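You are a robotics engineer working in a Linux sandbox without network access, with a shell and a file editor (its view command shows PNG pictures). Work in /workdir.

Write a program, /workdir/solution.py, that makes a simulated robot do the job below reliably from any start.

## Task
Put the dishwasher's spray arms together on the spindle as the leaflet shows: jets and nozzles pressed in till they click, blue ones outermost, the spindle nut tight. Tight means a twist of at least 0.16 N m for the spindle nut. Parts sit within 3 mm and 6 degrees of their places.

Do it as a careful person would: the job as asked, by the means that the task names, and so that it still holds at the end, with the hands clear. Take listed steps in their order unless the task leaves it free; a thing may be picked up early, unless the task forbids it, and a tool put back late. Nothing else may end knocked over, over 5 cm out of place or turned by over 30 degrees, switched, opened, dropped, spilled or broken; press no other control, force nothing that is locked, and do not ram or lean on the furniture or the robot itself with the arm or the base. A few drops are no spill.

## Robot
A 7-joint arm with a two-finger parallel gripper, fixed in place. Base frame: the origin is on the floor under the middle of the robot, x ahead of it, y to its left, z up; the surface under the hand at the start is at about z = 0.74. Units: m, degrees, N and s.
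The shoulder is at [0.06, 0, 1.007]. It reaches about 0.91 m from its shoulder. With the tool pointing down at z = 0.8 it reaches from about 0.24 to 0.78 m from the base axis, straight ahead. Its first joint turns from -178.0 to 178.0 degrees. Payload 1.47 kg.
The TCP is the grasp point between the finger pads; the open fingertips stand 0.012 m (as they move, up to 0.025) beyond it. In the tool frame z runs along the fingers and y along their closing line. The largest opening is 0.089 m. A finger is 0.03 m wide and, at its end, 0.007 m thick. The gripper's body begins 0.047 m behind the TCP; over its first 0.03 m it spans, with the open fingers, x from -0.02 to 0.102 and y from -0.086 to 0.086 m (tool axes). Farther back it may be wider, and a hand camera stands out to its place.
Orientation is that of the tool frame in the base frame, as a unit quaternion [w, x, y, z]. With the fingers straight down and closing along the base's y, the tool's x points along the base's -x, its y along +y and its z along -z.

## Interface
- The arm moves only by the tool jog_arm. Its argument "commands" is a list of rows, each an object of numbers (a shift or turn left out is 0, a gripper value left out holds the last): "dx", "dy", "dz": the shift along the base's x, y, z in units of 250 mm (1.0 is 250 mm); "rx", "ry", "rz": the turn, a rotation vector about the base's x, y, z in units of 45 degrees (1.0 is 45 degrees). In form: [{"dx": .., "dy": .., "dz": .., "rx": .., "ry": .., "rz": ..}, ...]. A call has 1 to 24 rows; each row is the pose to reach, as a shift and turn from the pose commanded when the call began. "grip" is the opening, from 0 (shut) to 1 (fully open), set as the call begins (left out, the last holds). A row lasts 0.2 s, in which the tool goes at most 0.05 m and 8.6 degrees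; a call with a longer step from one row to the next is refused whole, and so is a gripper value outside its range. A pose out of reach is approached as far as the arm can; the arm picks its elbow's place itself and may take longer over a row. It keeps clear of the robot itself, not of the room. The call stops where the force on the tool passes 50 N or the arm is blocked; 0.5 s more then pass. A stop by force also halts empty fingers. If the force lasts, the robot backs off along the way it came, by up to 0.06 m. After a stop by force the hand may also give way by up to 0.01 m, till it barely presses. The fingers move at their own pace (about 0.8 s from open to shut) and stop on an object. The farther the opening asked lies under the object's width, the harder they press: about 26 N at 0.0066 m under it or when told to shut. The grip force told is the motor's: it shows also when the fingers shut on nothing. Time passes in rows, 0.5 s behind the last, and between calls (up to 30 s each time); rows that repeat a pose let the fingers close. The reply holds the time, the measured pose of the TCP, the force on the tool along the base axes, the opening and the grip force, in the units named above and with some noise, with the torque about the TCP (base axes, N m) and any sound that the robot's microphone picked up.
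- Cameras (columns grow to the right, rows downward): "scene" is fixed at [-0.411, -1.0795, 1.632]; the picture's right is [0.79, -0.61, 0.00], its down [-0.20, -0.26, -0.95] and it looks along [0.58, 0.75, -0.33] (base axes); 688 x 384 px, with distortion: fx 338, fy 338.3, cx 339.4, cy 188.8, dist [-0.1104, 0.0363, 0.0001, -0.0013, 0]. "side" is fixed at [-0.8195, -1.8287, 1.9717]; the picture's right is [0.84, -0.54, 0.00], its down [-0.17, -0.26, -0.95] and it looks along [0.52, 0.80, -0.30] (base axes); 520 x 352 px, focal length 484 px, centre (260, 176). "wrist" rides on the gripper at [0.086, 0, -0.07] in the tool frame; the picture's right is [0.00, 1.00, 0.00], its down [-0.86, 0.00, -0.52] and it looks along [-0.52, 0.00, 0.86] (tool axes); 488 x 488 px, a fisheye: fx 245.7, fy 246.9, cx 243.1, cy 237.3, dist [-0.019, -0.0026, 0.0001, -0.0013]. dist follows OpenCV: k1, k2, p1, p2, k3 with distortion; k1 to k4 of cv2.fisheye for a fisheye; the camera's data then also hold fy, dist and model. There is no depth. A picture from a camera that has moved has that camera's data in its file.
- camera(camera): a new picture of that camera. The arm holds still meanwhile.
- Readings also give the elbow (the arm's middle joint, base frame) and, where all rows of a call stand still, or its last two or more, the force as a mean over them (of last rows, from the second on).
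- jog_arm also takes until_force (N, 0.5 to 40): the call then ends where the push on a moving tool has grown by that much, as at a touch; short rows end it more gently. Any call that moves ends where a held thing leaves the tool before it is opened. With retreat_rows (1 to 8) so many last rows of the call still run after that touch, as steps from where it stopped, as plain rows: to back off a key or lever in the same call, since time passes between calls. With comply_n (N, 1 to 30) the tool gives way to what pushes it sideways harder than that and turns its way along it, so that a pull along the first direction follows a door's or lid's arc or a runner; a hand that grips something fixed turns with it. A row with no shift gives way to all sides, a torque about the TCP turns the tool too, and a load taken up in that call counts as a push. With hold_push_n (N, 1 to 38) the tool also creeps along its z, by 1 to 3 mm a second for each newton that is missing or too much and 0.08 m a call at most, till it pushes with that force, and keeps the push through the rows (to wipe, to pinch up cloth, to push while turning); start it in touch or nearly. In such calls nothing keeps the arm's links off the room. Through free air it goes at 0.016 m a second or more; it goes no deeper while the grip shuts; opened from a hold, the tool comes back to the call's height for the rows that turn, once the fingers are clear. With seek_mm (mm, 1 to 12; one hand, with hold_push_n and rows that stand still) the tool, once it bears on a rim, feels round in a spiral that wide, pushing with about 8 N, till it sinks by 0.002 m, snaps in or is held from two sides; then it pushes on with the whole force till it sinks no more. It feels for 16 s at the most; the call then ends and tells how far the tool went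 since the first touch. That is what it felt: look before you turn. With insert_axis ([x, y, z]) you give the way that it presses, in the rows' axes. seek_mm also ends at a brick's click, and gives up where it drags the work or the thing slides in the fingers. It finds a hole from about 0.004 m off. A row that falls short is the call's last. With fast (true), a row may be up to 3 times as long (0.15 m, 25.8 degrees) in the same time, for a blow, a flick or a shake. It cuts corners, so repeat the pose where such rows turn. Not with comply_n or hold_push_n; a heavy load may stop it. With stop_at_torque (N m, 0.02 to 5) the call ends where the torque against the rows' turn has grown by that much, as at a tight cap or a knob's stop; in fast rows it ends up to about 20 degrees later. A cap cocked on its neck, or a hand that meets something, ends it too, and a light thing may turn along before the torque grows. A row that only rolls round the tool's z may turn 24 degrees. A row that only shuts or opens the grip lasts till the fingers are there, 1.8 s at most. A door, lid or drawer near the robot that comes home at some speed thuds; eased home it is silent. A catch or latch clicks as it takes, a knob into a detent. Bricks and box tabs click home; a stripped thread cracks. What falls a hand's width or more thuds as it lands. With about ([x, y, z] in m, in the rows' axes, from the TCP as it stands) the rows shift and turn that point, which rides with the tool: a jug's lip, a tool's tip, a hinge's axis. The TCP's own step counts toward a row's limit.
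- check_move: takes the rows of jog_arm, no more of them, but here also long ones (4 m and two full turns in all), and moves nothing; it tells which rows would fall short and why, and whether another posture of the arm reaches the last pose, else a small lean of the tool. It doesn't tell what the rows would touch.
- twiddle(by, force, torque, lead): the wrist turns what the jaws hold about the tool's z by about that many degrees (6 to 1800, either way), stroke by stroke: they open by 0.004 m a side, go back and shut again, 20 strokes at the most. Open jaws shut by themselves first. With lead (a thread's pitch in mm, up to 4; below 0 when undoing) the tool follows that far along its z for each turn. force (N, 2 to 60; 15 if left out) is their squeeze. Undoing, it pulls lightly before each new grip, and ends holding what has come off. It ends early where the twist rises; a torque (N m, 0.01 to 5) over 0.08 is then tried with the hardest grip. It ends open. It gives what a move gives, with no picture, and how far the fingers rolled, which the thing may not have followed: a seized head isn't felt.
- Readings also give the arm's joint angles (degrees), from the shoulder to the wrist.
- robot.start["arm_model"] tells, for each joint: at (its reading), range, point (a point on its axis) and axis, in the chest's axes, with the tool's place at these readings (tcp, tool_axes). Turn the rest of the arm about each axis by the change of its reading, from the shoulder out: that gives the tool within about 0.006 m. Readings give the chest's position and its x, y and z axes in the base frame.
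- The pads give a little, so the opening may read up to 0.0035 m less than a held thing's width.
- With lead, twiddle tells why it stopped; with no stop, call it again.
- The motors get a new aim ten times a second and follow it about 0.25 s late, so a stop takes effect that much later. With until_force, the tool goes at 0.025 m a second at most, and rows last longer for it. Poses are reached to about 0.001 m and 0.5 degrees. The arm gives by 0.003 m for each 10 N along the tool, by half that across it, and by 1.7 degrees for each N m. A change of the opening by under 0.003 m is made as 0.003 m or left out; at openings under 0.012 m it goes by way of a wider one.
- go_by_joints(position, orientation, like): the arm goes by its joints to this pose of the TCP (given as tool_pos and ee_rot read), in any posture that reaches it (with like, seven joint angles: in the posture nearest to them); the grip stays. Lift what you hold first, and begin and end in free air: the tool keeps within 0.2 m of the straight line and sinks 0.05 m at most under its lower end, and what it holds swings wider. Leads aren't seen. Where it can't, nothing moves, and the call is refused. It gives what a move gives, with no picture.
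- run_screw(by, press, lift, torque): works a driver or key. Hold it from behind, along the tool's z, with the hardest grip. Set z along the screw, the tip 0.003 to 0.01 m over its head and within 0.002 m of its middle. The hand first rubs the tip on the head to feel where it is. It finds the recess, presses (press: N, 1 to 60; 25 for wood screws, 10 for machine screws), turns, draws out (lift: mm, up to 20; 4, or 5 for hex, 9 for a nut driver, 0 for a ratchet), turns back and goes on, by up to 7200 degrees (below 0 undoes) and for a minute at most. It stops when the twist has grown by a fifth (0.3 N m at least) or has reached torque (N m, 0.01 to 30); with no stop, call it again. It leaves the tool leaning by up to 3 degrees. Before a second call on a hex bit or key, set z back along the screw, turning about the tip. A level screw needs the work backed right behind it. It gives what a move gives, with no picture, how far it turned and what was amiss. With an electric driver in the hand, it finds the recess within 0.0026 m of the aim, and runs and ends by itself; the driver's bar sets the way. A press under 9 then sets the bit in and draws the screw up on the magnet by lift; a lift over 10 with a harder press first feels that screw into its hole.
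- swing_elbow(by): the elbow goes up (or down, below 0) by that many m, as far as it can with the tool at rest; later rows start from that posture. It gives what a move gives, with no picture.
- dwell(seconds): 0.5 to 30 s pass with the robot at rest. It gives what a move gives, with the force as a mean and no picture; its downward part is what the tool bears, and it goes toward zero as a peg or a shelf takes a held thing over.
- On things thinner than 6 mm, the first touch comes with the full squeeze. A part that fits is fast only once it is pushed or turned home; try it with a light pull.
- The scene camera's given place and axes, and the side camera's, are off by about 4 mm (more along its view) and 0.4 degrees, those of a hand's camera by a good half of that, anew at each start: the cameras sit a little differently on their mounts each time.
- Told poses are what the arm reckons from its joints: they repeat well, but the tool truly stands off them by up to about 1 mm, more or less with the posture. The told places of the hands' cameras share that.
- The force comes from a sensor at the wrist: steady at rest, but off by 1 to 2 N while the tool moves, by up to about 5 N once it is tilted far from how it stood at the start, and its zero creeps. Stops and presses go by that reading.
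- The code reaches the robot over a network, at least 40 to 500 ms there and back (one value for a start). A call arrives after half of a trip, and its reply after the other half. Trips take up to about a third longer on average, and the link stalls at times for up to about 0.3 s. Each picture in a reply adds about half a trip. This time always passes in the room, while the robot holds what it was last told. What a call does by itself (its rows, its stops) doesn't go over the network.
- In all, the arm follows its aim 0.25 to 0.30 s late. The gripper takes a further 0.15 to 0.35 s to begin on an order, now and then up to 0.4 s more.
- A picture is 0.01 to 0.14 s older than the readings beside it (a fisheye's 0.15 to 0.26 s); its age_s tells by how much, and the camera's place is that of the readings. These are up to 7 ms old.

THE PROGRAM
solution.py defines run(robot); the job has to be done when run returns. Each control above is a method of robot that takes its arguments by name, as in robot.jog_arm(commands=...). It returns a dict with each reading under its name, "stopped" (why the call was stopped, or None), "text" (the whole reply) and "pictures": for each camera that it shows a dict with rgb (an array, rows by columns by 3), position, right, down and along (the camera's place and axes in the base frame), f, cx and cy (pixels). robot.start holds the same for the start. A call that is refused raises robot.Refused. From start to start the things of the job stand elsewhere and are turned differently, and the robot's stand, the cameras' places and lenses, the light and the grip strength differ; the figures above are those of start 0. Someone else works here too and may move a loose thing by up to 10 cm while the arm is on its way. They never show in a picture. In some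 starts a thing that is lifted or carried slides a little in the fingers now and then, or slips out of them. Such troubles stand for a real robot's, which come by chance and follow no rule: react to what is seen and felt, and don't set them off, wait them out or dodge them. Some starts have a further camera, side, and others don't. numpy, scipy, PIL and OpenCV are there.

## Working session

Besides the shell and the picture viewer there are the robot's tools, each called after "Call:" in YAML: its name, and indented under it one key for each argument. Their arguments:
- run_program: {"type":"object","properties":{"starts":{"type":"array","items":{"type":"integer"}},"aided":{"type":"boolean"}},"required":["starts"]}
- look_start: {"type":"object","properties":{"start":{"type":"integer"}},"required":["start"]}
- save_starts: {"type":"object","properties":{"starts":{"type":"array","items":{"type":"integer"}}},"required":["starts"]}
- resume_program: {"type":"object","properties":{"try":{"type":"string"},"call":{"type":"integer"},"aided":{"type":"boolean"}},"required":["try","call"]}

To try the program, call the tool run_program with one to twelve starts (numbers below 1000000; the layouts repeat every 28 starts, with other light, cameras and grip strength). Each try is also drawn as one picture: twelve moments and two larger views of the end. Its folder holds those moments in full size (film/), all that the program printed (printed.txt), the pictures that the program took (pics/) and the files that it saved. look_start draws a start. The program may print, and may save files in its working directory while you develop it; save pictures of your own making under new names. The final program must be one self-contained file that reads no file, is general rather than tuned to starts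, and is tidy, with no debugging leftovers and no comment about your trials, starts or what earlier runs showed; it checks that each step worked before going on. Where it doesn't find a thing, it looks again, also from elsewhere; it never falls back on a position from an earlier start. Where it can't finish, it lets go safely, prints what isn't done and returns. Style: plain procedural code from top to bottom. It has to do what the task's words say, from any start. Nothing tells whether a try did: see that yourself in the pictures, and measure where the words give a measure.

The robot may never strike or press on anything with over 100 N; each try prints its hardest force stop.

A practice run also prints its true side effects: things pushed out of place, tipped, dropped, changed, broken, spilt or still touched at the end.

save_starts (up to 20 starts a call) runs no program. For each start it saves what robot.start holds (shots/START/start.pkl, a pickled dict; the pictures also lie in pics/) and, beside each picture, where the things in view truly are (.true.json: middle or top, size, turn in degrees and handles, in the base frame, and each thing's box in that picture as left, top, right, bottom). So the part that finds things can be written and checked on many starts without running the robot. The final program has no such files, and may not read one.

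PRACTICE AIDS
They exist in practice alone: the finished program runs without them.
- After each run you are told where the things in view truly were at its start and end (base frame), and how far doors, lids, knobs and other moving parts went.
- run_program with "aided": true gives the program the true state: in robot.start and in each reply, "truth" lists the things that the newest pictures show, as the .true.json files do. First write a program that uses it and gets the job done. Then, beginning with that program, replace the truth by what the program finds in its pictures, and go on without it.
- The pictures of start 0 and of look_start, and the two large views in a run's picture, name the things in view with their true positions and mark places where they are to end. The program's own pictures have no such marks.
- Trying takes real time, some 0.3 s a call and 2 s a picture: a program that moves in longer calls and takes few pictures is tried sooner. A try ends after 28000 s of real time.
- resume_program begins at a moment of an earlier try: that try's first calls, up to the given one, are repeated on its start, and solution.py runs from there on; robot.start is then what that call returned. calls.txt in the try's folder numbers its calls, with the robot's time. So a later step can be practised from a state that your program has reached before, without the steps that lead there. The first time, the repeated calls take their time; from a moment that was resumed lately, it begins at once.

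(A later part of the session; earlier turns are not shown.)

```bash
cd /workdir && wc -l src/*.py dev.py build.py && cat build.py dev.py && cat src/a_head.py src/b_arm.py src/c_world.py
```

```text
   72 src/a_head.py
   69 src/b_arm.py
   87 src/c_world.py
  112 src/d_fit.py
   53 src/e_shapes.py
  211 src/f_see.py
  127 src/g_move.py
  163 src/h_plan.py
  162 src/i_survey.py
  504 src/j_job.py
   47 dev.py
    4 build.py
 1611 total
import glob,sys
src=''.join(open(f).read() for f in sorted(glob.glob('/workdir/src/[a-z]_*.py'))).rstrip()+'\n'
if __name__=='__main__':
    open('/workdir/solution.py','w').write(src+''.join('\n'+open(f).read() for f in sys.argv[1:]))
import pickle, builtins, time
np.set_printoptions(precision=2,suppress=True,linewidth=200)
_log=open('log.txt','w'); _n=[0,0]
def note(*a):
    _log.write('    '+' '.join('%.2f'%x if isinstance(x,float) else str(x) for x in a)+'\n'); _log.flush()
def print(*a,**k):
    builtins.print(*a,**k); note('PRINT',*a)
_STD=('time_s','tool_pos','ee_rot','wrist_f','moment','width','grip_f','joint','elbow','chest','stopped','mean force')
_NAMES={'ring':'bearing ring','spacer':'spacer sleeve','nut':'spindle nut','grey jet':'grey wash jet','blue jet':'blue drive jet','nozzle':'brass rinse nozzle','wide arm':'wide wash arm','narrow arm':'narrow rinse arm'}
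class Spy:
    def __init__(s,robot): s.r=robot; s.Refused=robot.Refused; s.start=robot.start; s.truth=robot.start.get('truth',[])
    def __getattr__(s,name):
        def f(**kw):
            import sys
            fr=sys._getframe(1); who=[]; aim=fr.f_locals.get('aim')
            while fr and len(who)<3:
                if fr.f_code.co_name not in('command','<listcomp>','do_step'): who.append(fr.f_code.co_name)
                fr=fr.f_back
            try: r=getattr(s.r,name)(**kw)
            except s.Refused as e: note('REFUSED',name,e,kw.get('like'),joints()); raise
            _n[0]+=1
            if name=='camera':
                s.truth=r.get('truth',[]); W={k:v for k,v in WORLD.items() if k!='robot'}
                pickle.dump(dict(r,pose=WORLD['now'],world=W),open(f'p{_n[0]}.pkl','wb')); _log.write(f'{_n[0]} PIC {"<".join(who)} cpu {time.process_time():.0f}\n')
            else:
                extra=[l[:400] for l in r['text'].split('\n') if l and not l.startswith(_STD)]
                opt={k:v for k,v in kw.items() if k not in('commands','position','orientation','like','grip')}
                err='' if aim is None else np.round((r['tool_pos']-aim[0])/MM,1)
                _log.write(f"{_n[0]} {r['time_s']:.0f}s {'<'.join(who)} {opt or ''} {np.round(np.array(r['tool_pos'])/MM,1)} e{err} F{r['wrist_force']} w{r['width']*1e3:.1f} {(r['stopped'] or '').replace('the force on the tool changed by as much as was asked','touch')[:200]} {extra or ''}"+(f" q{np.round(r['joint angles'])}" if name=='go_by_joints' else '')+'\n')
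            _log.flush(); return r
        return f
def show(*names):
    for t in WORLD['robot'].truth:
        if any(n in t['name'] for n in names) and t['centre'][2]>0.77 and 'leaf' not in t['name']: note('T',t['name'],t['centre'],t['yaw'],t['tilt'],t['foot_top_z'])
def check_held():
    h=WORLD['held']; p,R=held_pose(); c=middle_of(dict(h,p=p,R=R))+(R[:,2]*ARMS[h['kind']]['top']/2*MM if h['kind'] in ARMS else 0)
    T=[t for t in WORLD['robot'].truth if t['name']==_NAMES[h['kind']]]
    if not T: return 'no truth'
    t=min(T,key=lambda t:norm(c-t['centre'])); return f"true-est (tool) {np.round((t['centre']-c)@pose()[1]/MM,1)} tilt true {t['tilt']} est {angle_between(R[:,2],Z):.1f}"
def overview():
    return '\n    '.join(f"{p['kind']} {np.round((middle_of(p)-WORLD['spindle'])/MM)} Rz {p['R'][2,2]:.2f} m {p.get('merit',0):.2f}" for p in loose_parts())
_run=run
def run(robot):
    import os
    note('cwd',os.getcwd()); _run(Spy(robot))
def resume(robot,run,n):
    WORLD.update(pickle.load(open(f'/workdir/runs/{run}/p{n}.pkl','rb'))['world']); WORLD.update(robot=Spy(robot),now=robot.start); WORLD['aim']=pose()
"""Assembles the dishwasher's spray arms on their spindle, guided by the wrist camera and the wrist's force."""
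import itertools

import cv2
import numpy as np
from scipy import ndimage
from scipy.spatial.transform import Rotation

MM = 0.001
TABLE = 0.74
EYE3 = np.eye(3)
X, Y, Z = EYE3


class Trouble(Exception):
    """A step that did not work out."""


class Refusal(Trouble):
    """An order that the robot did not take."""


# ---------------------------------------------------------------- geometry

def unit(v):
    return v / np.maximum(np.linalg.norm(v, axis=-1, keepdims=True), 1e-12)


def norm(v):
    return np.linalg.norm(v, axis=-1)


def rot(axis, degrees):
    """Rotation matrices about the x (0), y (1) or z (2) axis."""
    angle = np.radians(np.asarray(degrees, float))
    i, j = (axis + 1) % 3, (axis + 2) % 3
    R = np.zeros(angle.shape + (3, 3))
    R[..., axis, axis] = 1
    R[..., i, i] = R[..., j, j] = np.cos(angle)
    R[..., j, i], R[..., i, j] = np.sin(angle), -np.sin(angle)
    return R


def turned(vector):
    return Rotation.from_rotvec(vector, degrees=True).as_matrix()


def turn_of(R):
    return Rotation.from_matrix(R).as_rotvec(degrees=True)


def heading(v):
    return float(np.degrees(np.arctan2(v[1], v[0])))


def angle_between(a, b):
    return float(np.degrees(np.arccos(np.clip(unit(a) @ unit(b), -1, 1))))


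def wrapped(degrees):
    return (degrees + 180) % 360 - 180


def tool(yaw, pitch=0.0, roll=0.0):
    """The tool pointing down with its camera toward yaw; pitch leans the fingers that way too."""
    return rot(2, yaw) @ rot(0, roll) @ rot(1, 180 - pitch) @ rot(2, 180)


def lying(yaw, tilt=0.0):
    """A jet on its side with its stem toward yaw, raised by tilt."""
    return rot(2, yaw) @ rot(1, -90 - tilt)


# ---------------------------------------------------------------- the arm's joints

SHOULDER = np.array([0.06, 0, 1.007])
UPPER_ARM, FOREARM, HAND = np.array([[0.0525, 0, 0.293], [-0.0775, 0, 0.3425], [-0.076, 0, 0.2468]])
LOWEST, HIGHEST = np.array([[-175, -116, -175, -3, -175, -95, -175], [175, 118, 175, 181, 175, 178, 175]])


def forward(q):
    """The TCP, the tool's axes and balls' centres along the forearm, for joint angles q."""
    upper = rot(2, q[..., 0]) @ rot(1, q[..., 1]) @ rot(2, q[..., 2])
    fore = upper @ rot(1, q[..., 3])
    hand = fore @ rot(2, q[..., 4]) @ rot(1, q[..., 5])
    elbow = SHOULDER + upper @ UPPER_ARM
    wrist = elbow + fore @ FOREARM
    back, across = -0.07 * fore[..., 2], 0.05 * hand[..., 1]
    links = [wrist, wrist + across, wrist - across, wrist + back, wrist + 2 * back, wrist + 3 * back, (wrist + 3 * back + elbow) / 2, elbow]
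    return wrist + hand @ HAND, hand @ rot(2, q[..., 6] + 180), np.stack(links, -2)


def postures(p, R):
    """All joint angles that reach a pose, with the last joint taken in small steps."""
    q7 = np.arange(-171.0, 172, 3)
    hand = R @ rot(2, -q7 - 180)
    span = p - hand @ HAND - SHOULDER
    a, b = norm(UPPER_ARM), norm(FOREARM)
    cosine = (norm(span) ** 2 - a * a - b * b) / (2 * a * b)
    q4 = np.degrees(np.arccos(np.clip(cosine, -1, 1)) + np.arctan2(UPPER_ARM[0], UPPER_ARM[2]) - np.arctan2(FOREARM[0], FOREARM[2]))
    bend = rot(1, q4)
    chord, n = unit(UPPER_ARM + bend @ FOREARM), unit(span)
    own = np.stack([chord, np.cross(Y, chord), np.broadcast_to(Y, chord.shape)], -1)
    fore = np.einsum('nij,ni->nj', own, bend[:, :, 2])
    along = np.sum(hand[:, :, 1] * n, 1)
    u = unit(hand[:, :, 1] - along[:, None] * n)
    k = -fore[:, 0] * along / (fore[:, 1] * np.sqrt(np.maximum(1 - along ** 2, 1e-12)) + 1e-15)
    found = []
    for side in (1, -1):
        m = k[:, None] * u + side * np.sqrt(np.maximum(1 - k * k, 0))[:, None] * np.cross(n, u)
        upper = np.stack([n, m, np.cross(n, m)], -1) @ own.transpose(0, 2, 1)
        rest = (upper @ bend).transpose(0, 2, 1) @ hand
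        for s in (1, -1):
            q = np.degrees([np.arctan2(s * upper[:, 1, 2], s * upper[:, 0, 2]), s * np.arccos(np.clip(upper[:, 2, 2], -1, 1)),
                            np.arctan2(s * upper[:, 2, 1], -s * upper[:, 2, 0]), np.radians(q4),
                            np.arctan2(-rest[:, 0, 1], rest[:, 1, 1]), np.arctan2(-rest[:, 2, 0], rest[:, 2, 2]), np.radians(q7)])
            found.append(q.T[(np.abs(cosine) < 1) & (np.abs(k) < 1)])
    q = np.concatenate(found)
    return q[np.all((q > LOWEST) & (q < HIGHEST), 1)]


def arm_gap(q, among):
    return clearance(forward(q)[2], np.array([50, 45, 45, 55, 55, 55, 60, 70]) * MM, among)


def best_posture(p, R, among, near=None, pull=1 / 150):
    """The posture for a pose that keeps best clear of joint limits, straight joints and the room, and its strain."""
    q = postures(p, R)
    if not len(q):
        return None, np.inf
    room = np.minimum(q - LOWEST, HIGHEST - q)
    room[:, 3] = np.minimum(q[:, 3] + 2, room[:, 3] + 15)
    strain = (np.sum((np.maximum(45 - room, 0) / 20) ** 2, 1) + (np.maximum(30 - np.abs(q[:, 5]), 0) / 12) ** 2
              + (np.maximum(50 - q[:, 3], 0) / 8) ** 2 + (q[:, 2] / 70) ** 2 + (q[:, 0] / 120) ** 2 + 1.5 * (q[:, 5] < 0))
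    detour = np.zeros(len(q)) if near is None else norm(q - near) * pull
    few = np.argsort(strain + detour)[:30]
    q, strain, detour = q[few], strain[few], detour[few]
    strain = strain + (np.maximum(0.035 - arm_gap(q, among), 0) / 0.007) ** 2
    best = (strain + detour).argmin()
    return q[best], float(strain[best])


# ---------------------------------------------------------------- what stands where

WORLD = {}
WIDEST = 0.0888


def tip_of(width):
    """How far the fingertips stand beyond the TCP at this opening."""
    return np.sqrt(0.055 ** 2 - (width / 2 - 0.009) ** 2) - 0.030


def corners(low, high):
    return np.array([[x, y, z] for x in (low[0], high[0]) for y in (low[1], high[1]) for z in (low[2], high[2])])


def block(centre, half, R=EYE3):
    return np.array(centre, float), R, np.array(half, float), 0.0


def drum(p, R, radius, bottom, top):
    return p + R[:, 2] * (top + bottom) / 2, R, np.array([0, 0, (top - bottom) / 2]), radius


def hull_of(solid, margin=0.0):
    centre, R, half, radius = solid
    half = half + margin
    if radius:
        return centre + np.vstack([circle(s * half[2] * Z, radius + margin, 16)[:, :3] for s in (1, -1)]) @ R.T
    return centre + corners(-half, half) @ R.T


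def solids_of(part):
    kind, p, R = part['kind'], part['p'], part['R']
    if kind in ARMS:
        arm = ARMS[kind]
        body = block(p + R[:, 2] * arm['deck'] * MM / 2, np.array([arm['reach'], arm['side'] + 0.5, arm['deck'] / 2]) * MM, R)
        heads = [drum(p + R @ hole, R, 0.009, 0, 0.014) for hole in part.get('filled', ())]
        return [body, drum(p, R, arm['hub'] * MM, 0, arm['top'] * MM)] + heads
    profile = PROFILES[kind]
    return [drum(p, R, max(r0, r1) * MM, h0 * MM, h1 * MM) for (r0, h0), (r1, h1) in zip(profile, profile[1:]) if h1 > h0]


def solids(without=(), parts=None):
    """Everything that the hand has to keep clear of."""
    parts = WORLD['parts'] if parts is None else parts
    return list(WORLD['fixed'].values()) + [s for part in parts if not any(part is w for w in without) for s in solids_of(part)]


def clearance(points, radii, among):
    """The least gap between sets of balls and the given solids, as far as it is under some centimetres."""
    least = np.full(points.shape[:-2], 0.05)
    low, high = points.reshape(-1, 3).min(0), points.reshape(-1, 3).max(0)
    for centre, R, half, radius in among:
        if np.any(np.maximum(low - centre, centre - high) - np.abs(R) @ half > radius + np.max(radii) + 0.05):
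            continue
        d = np.abs((points - centre) @ R) - half
        flat = np.hypot(np.maximum(d[..., 0], 0), np.maximum(d[..., 1], 0)) + np.minimum(np.maximum(d[..., 0], d[..., 1]), 0) - radius
        gap = np.hypot(np.maximum(flat, 0), np.maximum(d[..., 2], 0)) + np.minimum(np.maximum(flat, d[..., 2]), 0)
        least = np.minimum(least, (gap - radii).min(-1))
    return least


def hand_balls(width):
    """Balls that fill the hand, as x, y, z and radius in the tool's frame; the bulky parts with some room to spare."""
    tip, half, balls = tip_of(width) / MM, width / 2 / MM, []
    for s in (1, -1):
        balls += [(x, s * (half + 3.5), tip - z, 3.5) for x in np.linspace(-12.5, 12.5, 6) for z in (3.5, 8, 13, 19, 26, 33)]
        balls += [(x, s * (half + y), tip - z, r) for x in (-8, 0, 8) for y, z, r in ((6, 24, 7), (7, 34, 8), (11, 46, 11), (25, 61, 13))]
        balls += [(0, s * (half + 27), tip - 75, 18)]
    balls += [(x, y, -55, 10) for x in (-12, 12, 22) for y in (-12, 0, 12)]
    balls += [(0, y, -66, 25) for y in (-40, -20, 0, 20, 40)] + [(0, y, -93, 36) for y in (-25, 0, 25)]
    balls += [(0, 0, -125, 47), (0, 0, -160, 52), (0, 0, -200, 52), (0, 0, -245, 56), (90, 0, -78, 30), (60, 0, -105, 24)]
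    return np.array(balls) * MM


def part_balls(part):
    balls = []
    for centre, R, half, radius in solids_of(part):
        size = radius or half[1]
        balls += [np.r_[centre + x * R[:, 0], size] for x in np.linspace(-1, 1, int(half[0] / 0.008) + 1) * max(half[0] - size, 0)]
    return np.array(balls)


def hand_gap(p, R, balls, among):
    return clearance(p[..., None, :] + balls[:, :3] @ np.swapaxes(R, -1, -2), balls[:, 3], among)
```

```bash
cd /workdir && cat src/d_fit.py src/e_shapes.py src/f_see.py
```

```text
# ---------------------------------------------------------------- the camera

def project(view, points):
    x, y, z = np.moveaxis((points - view['eye']) @ view['axes'].T, -1, 0)
    r = np.hypot(x, y) + 1e-12
    t = np.arctan2(r, z)
    k, tt = view['dist'], t * t
    scale = t * (1 + tt * (k[0] + tt * (k[1] + tt * (k[2] + tt * k[3])))) / r
    return np.stack([view['cx'] + view['f'] * scale * x, view['cy'] + view['fy'] * scale * y], -1)


def sample(image, pixels, method=cv2.INTER_LINEAR):
    return cv2.remap(image, pixels.astype(np.float32), None, method)


def circle(centre, radius, count=24):
    """Points of a level circle, each with its tangent."""
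    spokes = rot(2, np.arange(count) * 360 / count)
    return np.hstack([centre + radius * spokes[:, :, 0], spokes[:, :, 1]])


def stroke(a, b, count):
    """Points of a straight edge, each with its tangent."""
    a, b = np.array(a, float), np.array(b, float)
    along = (np.arange(count)[:, None] + 0.5) / count
    return np.hstack([a + along * (b - a), np.tile(unit(b - a), (count, 1))])


def outline(kind, eye):
    """The edges of a part that show from eye, in the part's own frame."""
    if kind in WIRES:
        return WIRES[kind]
    profile, rims = np.array(PROFILES[kind]) * MM, np.array(RIMS.get(kind, ())) * MM
    edges = [circle(h * Z, r, 24 if r < 0.02 else 48) for r, h in profile]
    for (r0, h0), (r1, h1) in zip(profile, profile[1:]):
        graze = (r0 + (r1 - r0) * (eye[2] - h0) / max(h1 - h0, 1e-9)) / max(norm(eye[:2]), 1e-9)
        if h1 > h0 and abs(graze) < 1:
            for side in (1, -1):
                spoke = rot(2, heading(eye) + side * np.degrees(np.arccos(graze)))[:, 0]
                edges.append(stroke(r0 * spoke + h0 * Z, r1 * spoke + h1 * Z, min(int((h1 - h0) / 0.0015) + 1, 20)))

    def meets(points, distances):
        ray = points[:, None, :3] + unit(eye - points[:, :3])[:, None] * distances[:, None]
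        girth = np.interp(ray[..., 2], profile[:, 1] + 1e-8 * np.arange(len(profile)), profile[:, 0], 0, 0)
        return (norm(ray[..., :2]) < girth - 1e-5).any(1)

    edges = np.vstack(edges)
    edges = np.vstack([edges[~meets(edges, -np.geomspace(1e-4, 0.003, 6))]]
                      + [circle(h * Z, r, 24 if r < 0.02 else 48) for r, h in rims if eye[2] > h + 0.02])
    return edges[~meets(edges, np.geomspace(1e-4, 0.15, 50))]


def find_edges(view, edges, reach):
    """For each expected edge point the nearest clear edge in the picture: its place, normal and weight."""
    pixels = project(view, edges[:, :3])
    along = unit(project(view, edges[:, :3] + 1e-4 * edges[:, 3:]) - pixels)
    normal = along[:, ::-1] * [1, -1]
    steps = np.arange(-reach - 0.75, reach + 0.76, 0.25)
    grid = pixels[:, None] + steps[:, None] * normal[:, None]
    colour = sum(sample(view['rgb'], grid + s * along[:, None], cv2.INTER_CUBIC) for s in (-0.7, 0, 0.7)) / 3
    slope, steps = norm(colour[:, 4:] - colour[:, :-4]), steps[3:-3]
    before, here, after = slope[:, :-2], slope[:, 1:-1], slope[:, 2:]
    merit = here * (here >= before) * (here > after) * np.exp(-0.7 * (steps / reach) ** 2)
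    best = np.arange(len(edges)), merit.argmax(1)
    offset = steps[best[1]] + np.clip((before - after) / (8 * (before - 2 * here + after) - 1e-9), -0.2, 0.2)[best]
    weight = np.clip((here[best] - 4) / 14, 0, 1) * (merit[best] > 0)
    seen = sample(view['clear'], pixels[None])[0] > 0.99
    return pixels + offset[:, None] * normal, normal, weight * seen, seen


def shifts(size, *directions):
    return [np.r_[size * np.asarray(d, float), 0, 0, 0] for d in directions]


def turns(size, *axes):
    return [np.r_[0, 0, 0, size * np.asarray(a, float)] for a in axes]


def fit(kind, p, R, views, freedoms, reaches=(3, 2, 1.5, 1.5)):
    """Moves a part's outline onto the pictures' edges, along freedoms that are scaled to their likely size.

    Returns the pose and the share of the outline that the pictures bear out.
    """
    basis, x = np.array(freedoms), np.zeros(len(freedoms))

    def placed(amounts):
        move = amounts @ basis
        return p + move[:3], turned(move[3:]) @ R

    def misses(amounts):
        at, turn = placed(amounts)
        return np.concatenate([np.sum((project(v, at + own @ turn.T) - spot) * normal, 1) for v, own, spot, normal in found])

    for reach in reaches:
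        at, turn = placed(x)
        found, weights, seen = [], [], 0
        for view in views:
            own = outline(kind, (view['eye'] - at) @ turn)
            spot, normal, weight, shown = find_edges(view, np.hstack([at + own[:, :3] @ turn.T, own[:, 3:] @ turn.T]), reach)
            found.append((view, own[:, :3], spot, normal))
            weights.append(weight)
            seen += shown.sum()
        weights, miss = np.concatenate(weights), misses(x)
        slopes = np.stack([(misses(x + 0.01 * e) - miss) / 0.01 for e in np.eye(len(x))], 1)
        step = np.zeros(len(x))
        for spread in (0.7, 0.4, 0.25, 0.2, 0.2):
            trust = weights / (1 + ((miss + slopes @ step) / (spread * reach)) ** 2) ** 2 / 0.5 ** 2
            step = -np.linalg.solve(slopes.T * trust @ slopes + np.eye(len(x)), slopes.T * trust @ miss + x)
        x = x + step
    return *placed(x), float(weights @ (np.abs(miss + slopes @ step) < 0.7) / max(seen, 12))


# ---------------------------------------------------------------- the shapes (mm, upright, from the face that they seat on)

JET = [(3.4, -10), (4.8, -8.3), (4.8, 0), (9, 0), (9, 12), (7, 14)]
PROFILES = {
    'grey jet': JET,
    'blue jet': JET,
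    'nozzle': [(2.5, -10), (3.8, -8.3), (3.8, 0), (7.5, 0), (7.5, 11), (5.5, 13)],
    'ring': [(18, 0), (18, 10)],
    'spacer': [(12, 0), (12, 24)],
    'nut': [(16, 0), (16, 18)],
    'spindle': [(45, 0), (45, 7), (20, 7), (20, 35), (6, 35), (6, 112), (4, 112), (4, 126)],
}
RIMS = {'ring': [(18, 10), (6.7, 10)], 'spacer': [(12, 24), (6.7, 24)], 'nut': [(4.5, 18)],
        'grey jet': [(7, 14), (2.2, 14)], 'blue jet': [(7, 14), (2.2, 14)], 'nozzle': [(5.5, 13), (1.8, 13)],
        'spindle': [(45, 7), (20, 35), (4, 126)]}
PLUGS = ('grey jet', 'blue jet', 'nozzle')
ARMS = {
    'wide arm': dict(reach=180, side=18, deck=18, hub=17, top=24, bore=5.15, holes=(50, 100, 150), rings=(150,), head=(7, 14), tips=0.07),
    'narrow arm': dict(reach=155, side=12, deck=14, hub=11, top=18, bore=4.2, holes=(60, 125), rings=(), head=(5.5, 13), tips=0.085),
}
COUNTS = {'ring': 1, 'wide arm': 1, 'grey jet': 4, 'blue jet': 2, 'spacer': 1, 'narrow arm': 1, 'nozzle': 4, 'nut': 1}
RACK_HOLES = [np.array([x, y, 16]) * MM for x in range(-100, 101, 50) for y in (-25, 25)]


def in_metres(edges):
    return np.vstack(edges) * [MM, MM, MM, 1, 1, 1]


def frame(x, y, z, long, short):
    return ([stroke([-x, s * y, z], [x, s * y, z], long) for s in (1, -1)]
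            + [stroke([s * x, -y, z], [s * x, y, z], short) for s in (1, -1)])


def holes_of(kind):
    return [np.array([side * x, 0, ARMS[kind]['deck']]) * MM for x in ARMS[kind]['holes'] for side in (1, -1)]


def arm_edges(kind, filled=()):
    """The edges on top of an arm, with a head in place of each hole that is filled."""
    arm = ARMS[kind]
    edges = frame(arm['reach'] - 12, arm['side'], arm['deck'], 50, 10) + [circle(arm['top'] * Z, r) for r in (arm['hub'], 6.7)]
    for hole in holes_of(kind):
        radius, height = arm['head'] if any(norm(hole - other) < MM for other in filled) else (arm['bore'], 0)
        edges += [circle(hole / MM + height * Z, radius)] + [circle(hole / MM, 12.4)] * (round(abs(hole[0]) / MM) in arm['rings'])
    return in_metres(edges)


WIRES = {kind: arm_edges(kind) for kind in ARMS}
WIRES['rack'] = in_metres(frame(125, 45, 16, 50, 20) + [circle(hole / MM, 6.1, 12) for hole in RACK_HOLES])
WIRES['foot'] = in_metres([circle(7 * Z, 45, 90)])
WIRES['leaflet'] = in_metres([stroke([0, -210, 3], [0, 210, 3], 100)])


# ---------------------------------------------------------------- pictures

CAMERA_AT = np.array([0.0857, 0, -0.0695])
CAMERA_AXES = np.array([Y, -rot(1, -31.13)[:, 0], rot(1, -31.13)[:, 2]])


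def blot(mask, view, points):
    """Blanks what the hull of the points covers in a picture."""
    hull = cv2.convexHull(np.clip(project(view, points), -2000, 2000).astype(np.float32))
    cv2.fillConvexPoly(mask, np.round(hull * 8).astype(np.int32), 0, cv2.LINE_8, 3)


def make_view(picture, p, width):
    """A wrist picture with its corrected place, and masks of what the lens and the fingers leave free."""
    R = np.array([picture['right'], picture['down'], picture['along']]).T @ CAMERA_AXES
    view = {key: picture[key] for key in ('f', 'fy', 'cx', 'cy', 'dist')}
    view.update(rgb=picture['rgb'].astype(np.float32), p=p, R=R, eye=p + R @ WORLD['eye'], axes=WORLD['axes'] @ R.T)
    rows, columns = np.indices(view['rgb'].shape[:2])
    view['open'] = ((np.hypot(columns - view['cx'], rows - view['cy']) < 250) & (rows < 380)).astype(np.float32)
    view['clear'] = view['open'].copy()
    half, tip = width / 2 / MM, tip_of(width) / MM
    for s in (1, -1):
        for low, high in (((-16, half - 1, tip - 42), (18, half + 8, tip - 1)), ((-10, half, tip - 45), (12, half + 13, tip - 14)),
                          ((-18, half - 2, -45), (20, half + 20, tip - 37)), ((-18, 5, -50), (20, half + 45, tip - 50))):
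            blot(view['clear'], view, p + corners(low, high) * [MM, s * MM, MM] @ R.T)
    for solid in solids_of(WORLD['held']) if WORLD['held'] else ():
        blot(view['clear'], view, p + hull_of(solid, 0.002) @ R.T)
    return view


def finger_edges(width):
    half, tip, edges = width / 2 / MM, tip_of(width) / MM, []
    for s in (1, -1):
        edges += [stroke([-10, s * half, tip - 1.8], [12, s * half, tip - 1.8], 14),
                  stroke([-13.9, s * half, tip - 7], [-13.9, s * half, tip - 32], 14),
                  stroke([16.5, s * (half + 6.8), tip - 4], [16.5, s * (half + 6.8), tip - 16], 12),
                  stroke([16.5, s * (half + 3.2), tip - 2.9], [16.5, s * (half + 5.8), tip - 2.9], 6)]
    return in_metres(edges)


def calibrate(views, width):
    """Finds how the camera sits on its mount, from where the open fingers show in its pictures."""
    WIRES['fingers'] = finger_edges(width)
    seen = [dict(v, eye=np.zeros(3), axes=CAMERA_AXES, clear=v['open']) for v in views]
    p, R, support = fit('fingers', -CAMERA_AT, EYE3, seen, shifts(2 * MM, X, Y, Z) + turns(0.15, X, Y, Z), (9, 7, 5, 3, 2, 1.5, 1.5))
    if support < 0.5:
        raise Trouble('the fingers do not show clearly in the wrist camera')
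    WORLD['eye'], WORLD['axes'] = -p @ R, CAMERA_AXES @ R


def level_grid(low, high, step, z):
    x, y = np.meshgrid(np.arange(low[0], high[0], step), np.arange(low[1], high[1], step), indexing='ij')
    return np.stack([x, y, np.full_like(x, z)], -1)


def worth(view, points):
    """How much a picture tells about these points: more from near by and from straight above."""
    away = view['eye'] - points
    steep = away[..., 2] / norm(away)
    return np.clip(steep - 0.45, 0, 1) * steep * (0.3 / np.maximum(norm(away), 0.15)) ** 2


def search(kind, views, low, high, yaws, avoid=()):
    """The best match of a flat outline with the edges in all the pictures, among places from low to high."""
    wire, step = WIRES[kind], 2 * MM
    rim = int(norm(wire[:, :2]).max() / step) + 2
    grid = level_grid(np.array(low) - rim * step, np.array(high) + rim * step, step, TABLE + np.median(wire[:, 2]))
    field, total = 0, 0.02
    for view in views:
        pixels = project(view, grid)
        flat = sample(view['rgb'], pixels)
        slope = cv2.Sobel(flat, -1, 0, 1) + 1j * cv2.Sobel(flat, -1, 1, 0)
        weight = worth(view, grid) * cv2.erode(sample(view['clear'], pixels), np.ones((5, 5)))
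        field = field + weight * (slope ** 2).sum(2) / ((np.abs(slope) ** 2).sum(2) + 50 ** 2)
        total = total + weight
    field = (field / total * (clearance(grid[..., None, :], 0, avoid) > 0.004)).astype(np.complex64)
    best = (-1, None, None)
    for yaw in yaws:
        R = rot(2, yaw)
        stencil = np.zeros((2 * rim + 1, 2 * rim + 1), np.complex64)
        cells = np.round(wire[:, :3] @ R.T / step).astype(int) + rim
        np.add.at(stencil, (cells[:, 0], cells[:, 1]), -(wire[:, 3:] @ R.T @ [1, 1j, 0]) ** 2 / len(wire))
        score = sum(cv2.matchTemplate(part(field).copy(), part(stencil).copy(), cv2.TM_CCORR) for part in (np.real, np.imag))
        i, j = np.unravel_index(score.argmax(), score.shape)
        if score[i, j] > best[0]:
            best = (float(score[i, j]), np.r_[grid[i + rim, j + rim, :2], TABLE], R)
    return best


def tints(view):
    """How red, blue, brass-coloured and dark each pixel is, beside the table's own colour."""
    if 'tints' not in view:
        logs = np.log(cv2.GaussianBlur(view['rgb'], (0, 0), 0.6) + 10)
        light = logs.mean(2)
        plain = (view['clear'] > 0) & (np.ptp(logs, axis=2) < 0.3)
        plain &= light >= np.percentile(light[plain], 30)
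        r, g, b = np.moveaxis(logs - np.median(logs[plain], 0), -1, 0)
        span = int(0.05 * view['f'] / (view['eye'][2] - TABLE)) | 1
        lit = np.minimum(cv2.morphologyEx(light, cv2.MORPH_CLOSE, np.ones((span, span))), np.percentile(light[plain], 70))
        red, blue = np.clip((r - g - 0.2) / 0.3, 0, 1), np.clip((b - r - 0.33) / 0.3, 0, 1)
        brass = np.clip((g - b - 0.1) / 0.3, 0, 1) * (1 - red)
        dull = np.clip((lit - light - 0.12) / 0.2, 0, 1) * (1 - np.maximum(np.maximum(red, blue), brass))
        dull *= np.clip(np.maximum((b - r) / 0.1, (lit - light - 0.4) / 0.3), 0.3, 1)
        view['tints'] = dict(red=red, blue=blue, brass=brass, dull=dull)
    return view['tints']


TINTS = {'red': ('ring',), 'blue': ('blue jet',), 'brass': ('nozzle',), 'dull': ('grey jet', 'spacer', 'nut')}
TINT_OF = {kind: tint for tint, kinds in TINTS.items() for kind in kinds}


def ways_to_rest(kind, on_rack):
    """The turns in which a part can rest on a level top, each with the offset from its middle to its origin."""
    (_, bottom), *_, (_, top) = PROFILES[kind]
    if kind in PLUGS:
        ways = [lying(yaw) for yaw in range(0, 360, 15)] + [rot(0, 180)]
    else:
        ways = [EYE3] + [lying(yaw) for yaw in range(0, 180, 15)]
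    for R in ways:
        up = (top - bottom) / 2 if abs(R[2, 2]) > 0.5 else girth(kind) / 2 / MM
        yield R, (up * Z - R[:, 2] * (top + bottom) / 2) * MM
    if on_rack and kind in PLUGS:
        yield EYE3, np.zeros(3)


def girth(kind):
    return 2 * MM * (ARMS[kind]['side'] if kind in ARMS else max(r for r, _ in PROFILES[kind]))


def cover(mask, grid, view, points):
    """Marks what the hull of the points covers of a level grid, as the picture has it."""
    ray = points - view['eye']
    ray[:, 2] = np.minimum(ray[:, 2], -0.02)
    cells = (view['eye'] + ray * (grid[0, 0, 2] - view['eye'][2]) / ray[:, 2:] - grid[0, 0])[:, 1::-1] / (grid[1, 0, 0] - grid[0, 0, 0])
    cv2.fillConvexPoly(mask, np.round(cv2.convexHull(cells.astype(np.float32)) * 8).astype(np.int32), 1, cv2.LINE_8, 3)


def silhouette(kind, p, R, view, grid):
    mask = np.zeros(grid.shape[:2], np.uint8)
    hoops = [p + circle(h * MM * Z, r * MM, 16)[:, :3] @ R.T for r, h in PROFILES[kind]]
    for pair in zip(hoops, hoops[1:]):
        cover(mask, grid, view, np.vstack(pair))
    return mask


def top_view(view, tint, grid):
    """A tint on a level grid, and where it counts: not on the hand, nor on a big thing that has this tint too."""
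    hidden, pixels = np.zeros(grid.shape[:2], np.uint8), project(view, grid)
    big = [solid for name, solid in WORLD['fixed'].items() if name != 'table' and (name != 'rack' or tint == 'brass')]
    big += [solid for part in WORLD['parts'] if part['kind'] in ARMS or part.get('mounted') for solid in solids_of(part)]
    for solid in big:
        cover(hidden, grid, view, hull_of(solid, 0.001))
    return sample(tints(view)[tint], pixels), sample(view['clear'], pixels) * (1 - hidden)


def identify(tint, spot, views):
    """The part of this tint, and its pose, whose silhouette best fills a patch of the pictures."""
    on_rack = clearance(spot[None], 0, [WORLD['fixed']['rack']]) < 0
    floor = np.r_[spot[:2], TABLE + on_rack * RACK_HOLES[0][2]]
    grid = level_grid(spot - 0.0405, spot + 0.0405, MM, floor[2] + 0.009)
    patches = [(view, *top_view(view, tint, grid)) for view in views if worth(view, spot) > 0]
    patches = [(worth(view, spot) * counts[28:53, 28:53].mean() ** 2 + 1e-6, view, ((2 * flat - 1) * counts).astype(np.float32))
               for view, flat, counts in patches]
    patches = sorted(patches, key=lambda patch: -patch[0])[:2]
    found = []
    for kind in TINTS[tint]:
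        guesses = []
        for R, offset in ways_to_rest(kind, on_rack):
            score = 0
            for share, view, patch in patches:
                inside = silhouette(kind, floor + offset, R, view, grid[9:-9, 9:-9])
                stencil = 2 * inside.astype(np.float32) - cv2.dilate(inside, np.ones((7, 7)))
                score = score + share * cv2.matchTemplate(patch, stencil, cv2.TM_CCORR) / max(np.abs(stencil).sum(), 1)
            i, j = np.unravel_index(score.argmax(), score.shape)
            guesses.append((score[i, j] / sum(patch[0] for patch in patches), floor + offset + np.array([i - 9, j - 9, 0]) * MM, R))
        for match, p, R in sorted(guesses, key=lambda guess: -guess[0])[:4]:
            if match > 0.25:
                p, R, support = fit(kind, p, R, [patch[1] for patch in patches], resting_freedoms(kind, R))
                found.append(dict(kind=kind, p=p, R=R, support=support, merit=float(match) + support))
    return max(found, key=lambda part: part['merit'], default=None)


def resting_freedoms(kind, R):
    freedoms = shifts(3 * MM, X, Y) + shifts(0.3 * MM, Z)
    if kind in ARMS:
        return freedoms + turns(2, Z)
    return freedoms if abs(R[2, 2]) > 0.7 else freedoms + turns(10, Z) + turns(2, unit(np.cross(Z, R[:, 2])))


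def middle_of(part):
    profile = PROFILES.get(part['kind'], [(0, 0)])
    return part['p'] + part['R'][:, 2] * (profile[0][1] + profile[-1][1]) / 2 * MM


def small_parts(views, low, high):
    """The rings, sleeves, nuts, jets and nozzles that lie about between two corners, surest first."""
    grid, found, parts = level_grid(low, high, 2 * MM, TABLE + 0.009), [], []
    for tint in TINTS:
        mosaic, total = 0, 0.02
        for view in views:
            flat, counts = top_view(view, tint, grid)
            mosaic, total = mosaic + flat * counts * worth(view, grid), total + counts * worth(view, grid)
        mosaic = cv2.GaussianBlur(mosaic / total, (0, 0), 4.5 if tint in ('red', 'dull') else 2.5)
        peaks = np.argwhere((mosaic == ndimage.maximum_filter(mosaic, 9)) & (mosaic > 0.18))
        found += [identify(tint, grid[i, j], views) for i, j in peaks]
    for part in sorted(filter(None, found), key=lambda part: -part['merit']):
        if all(norm(middle_of(part) - middle_of(other)) > 0.012 for other in parts):
            parts.append(part)
    return parts
```

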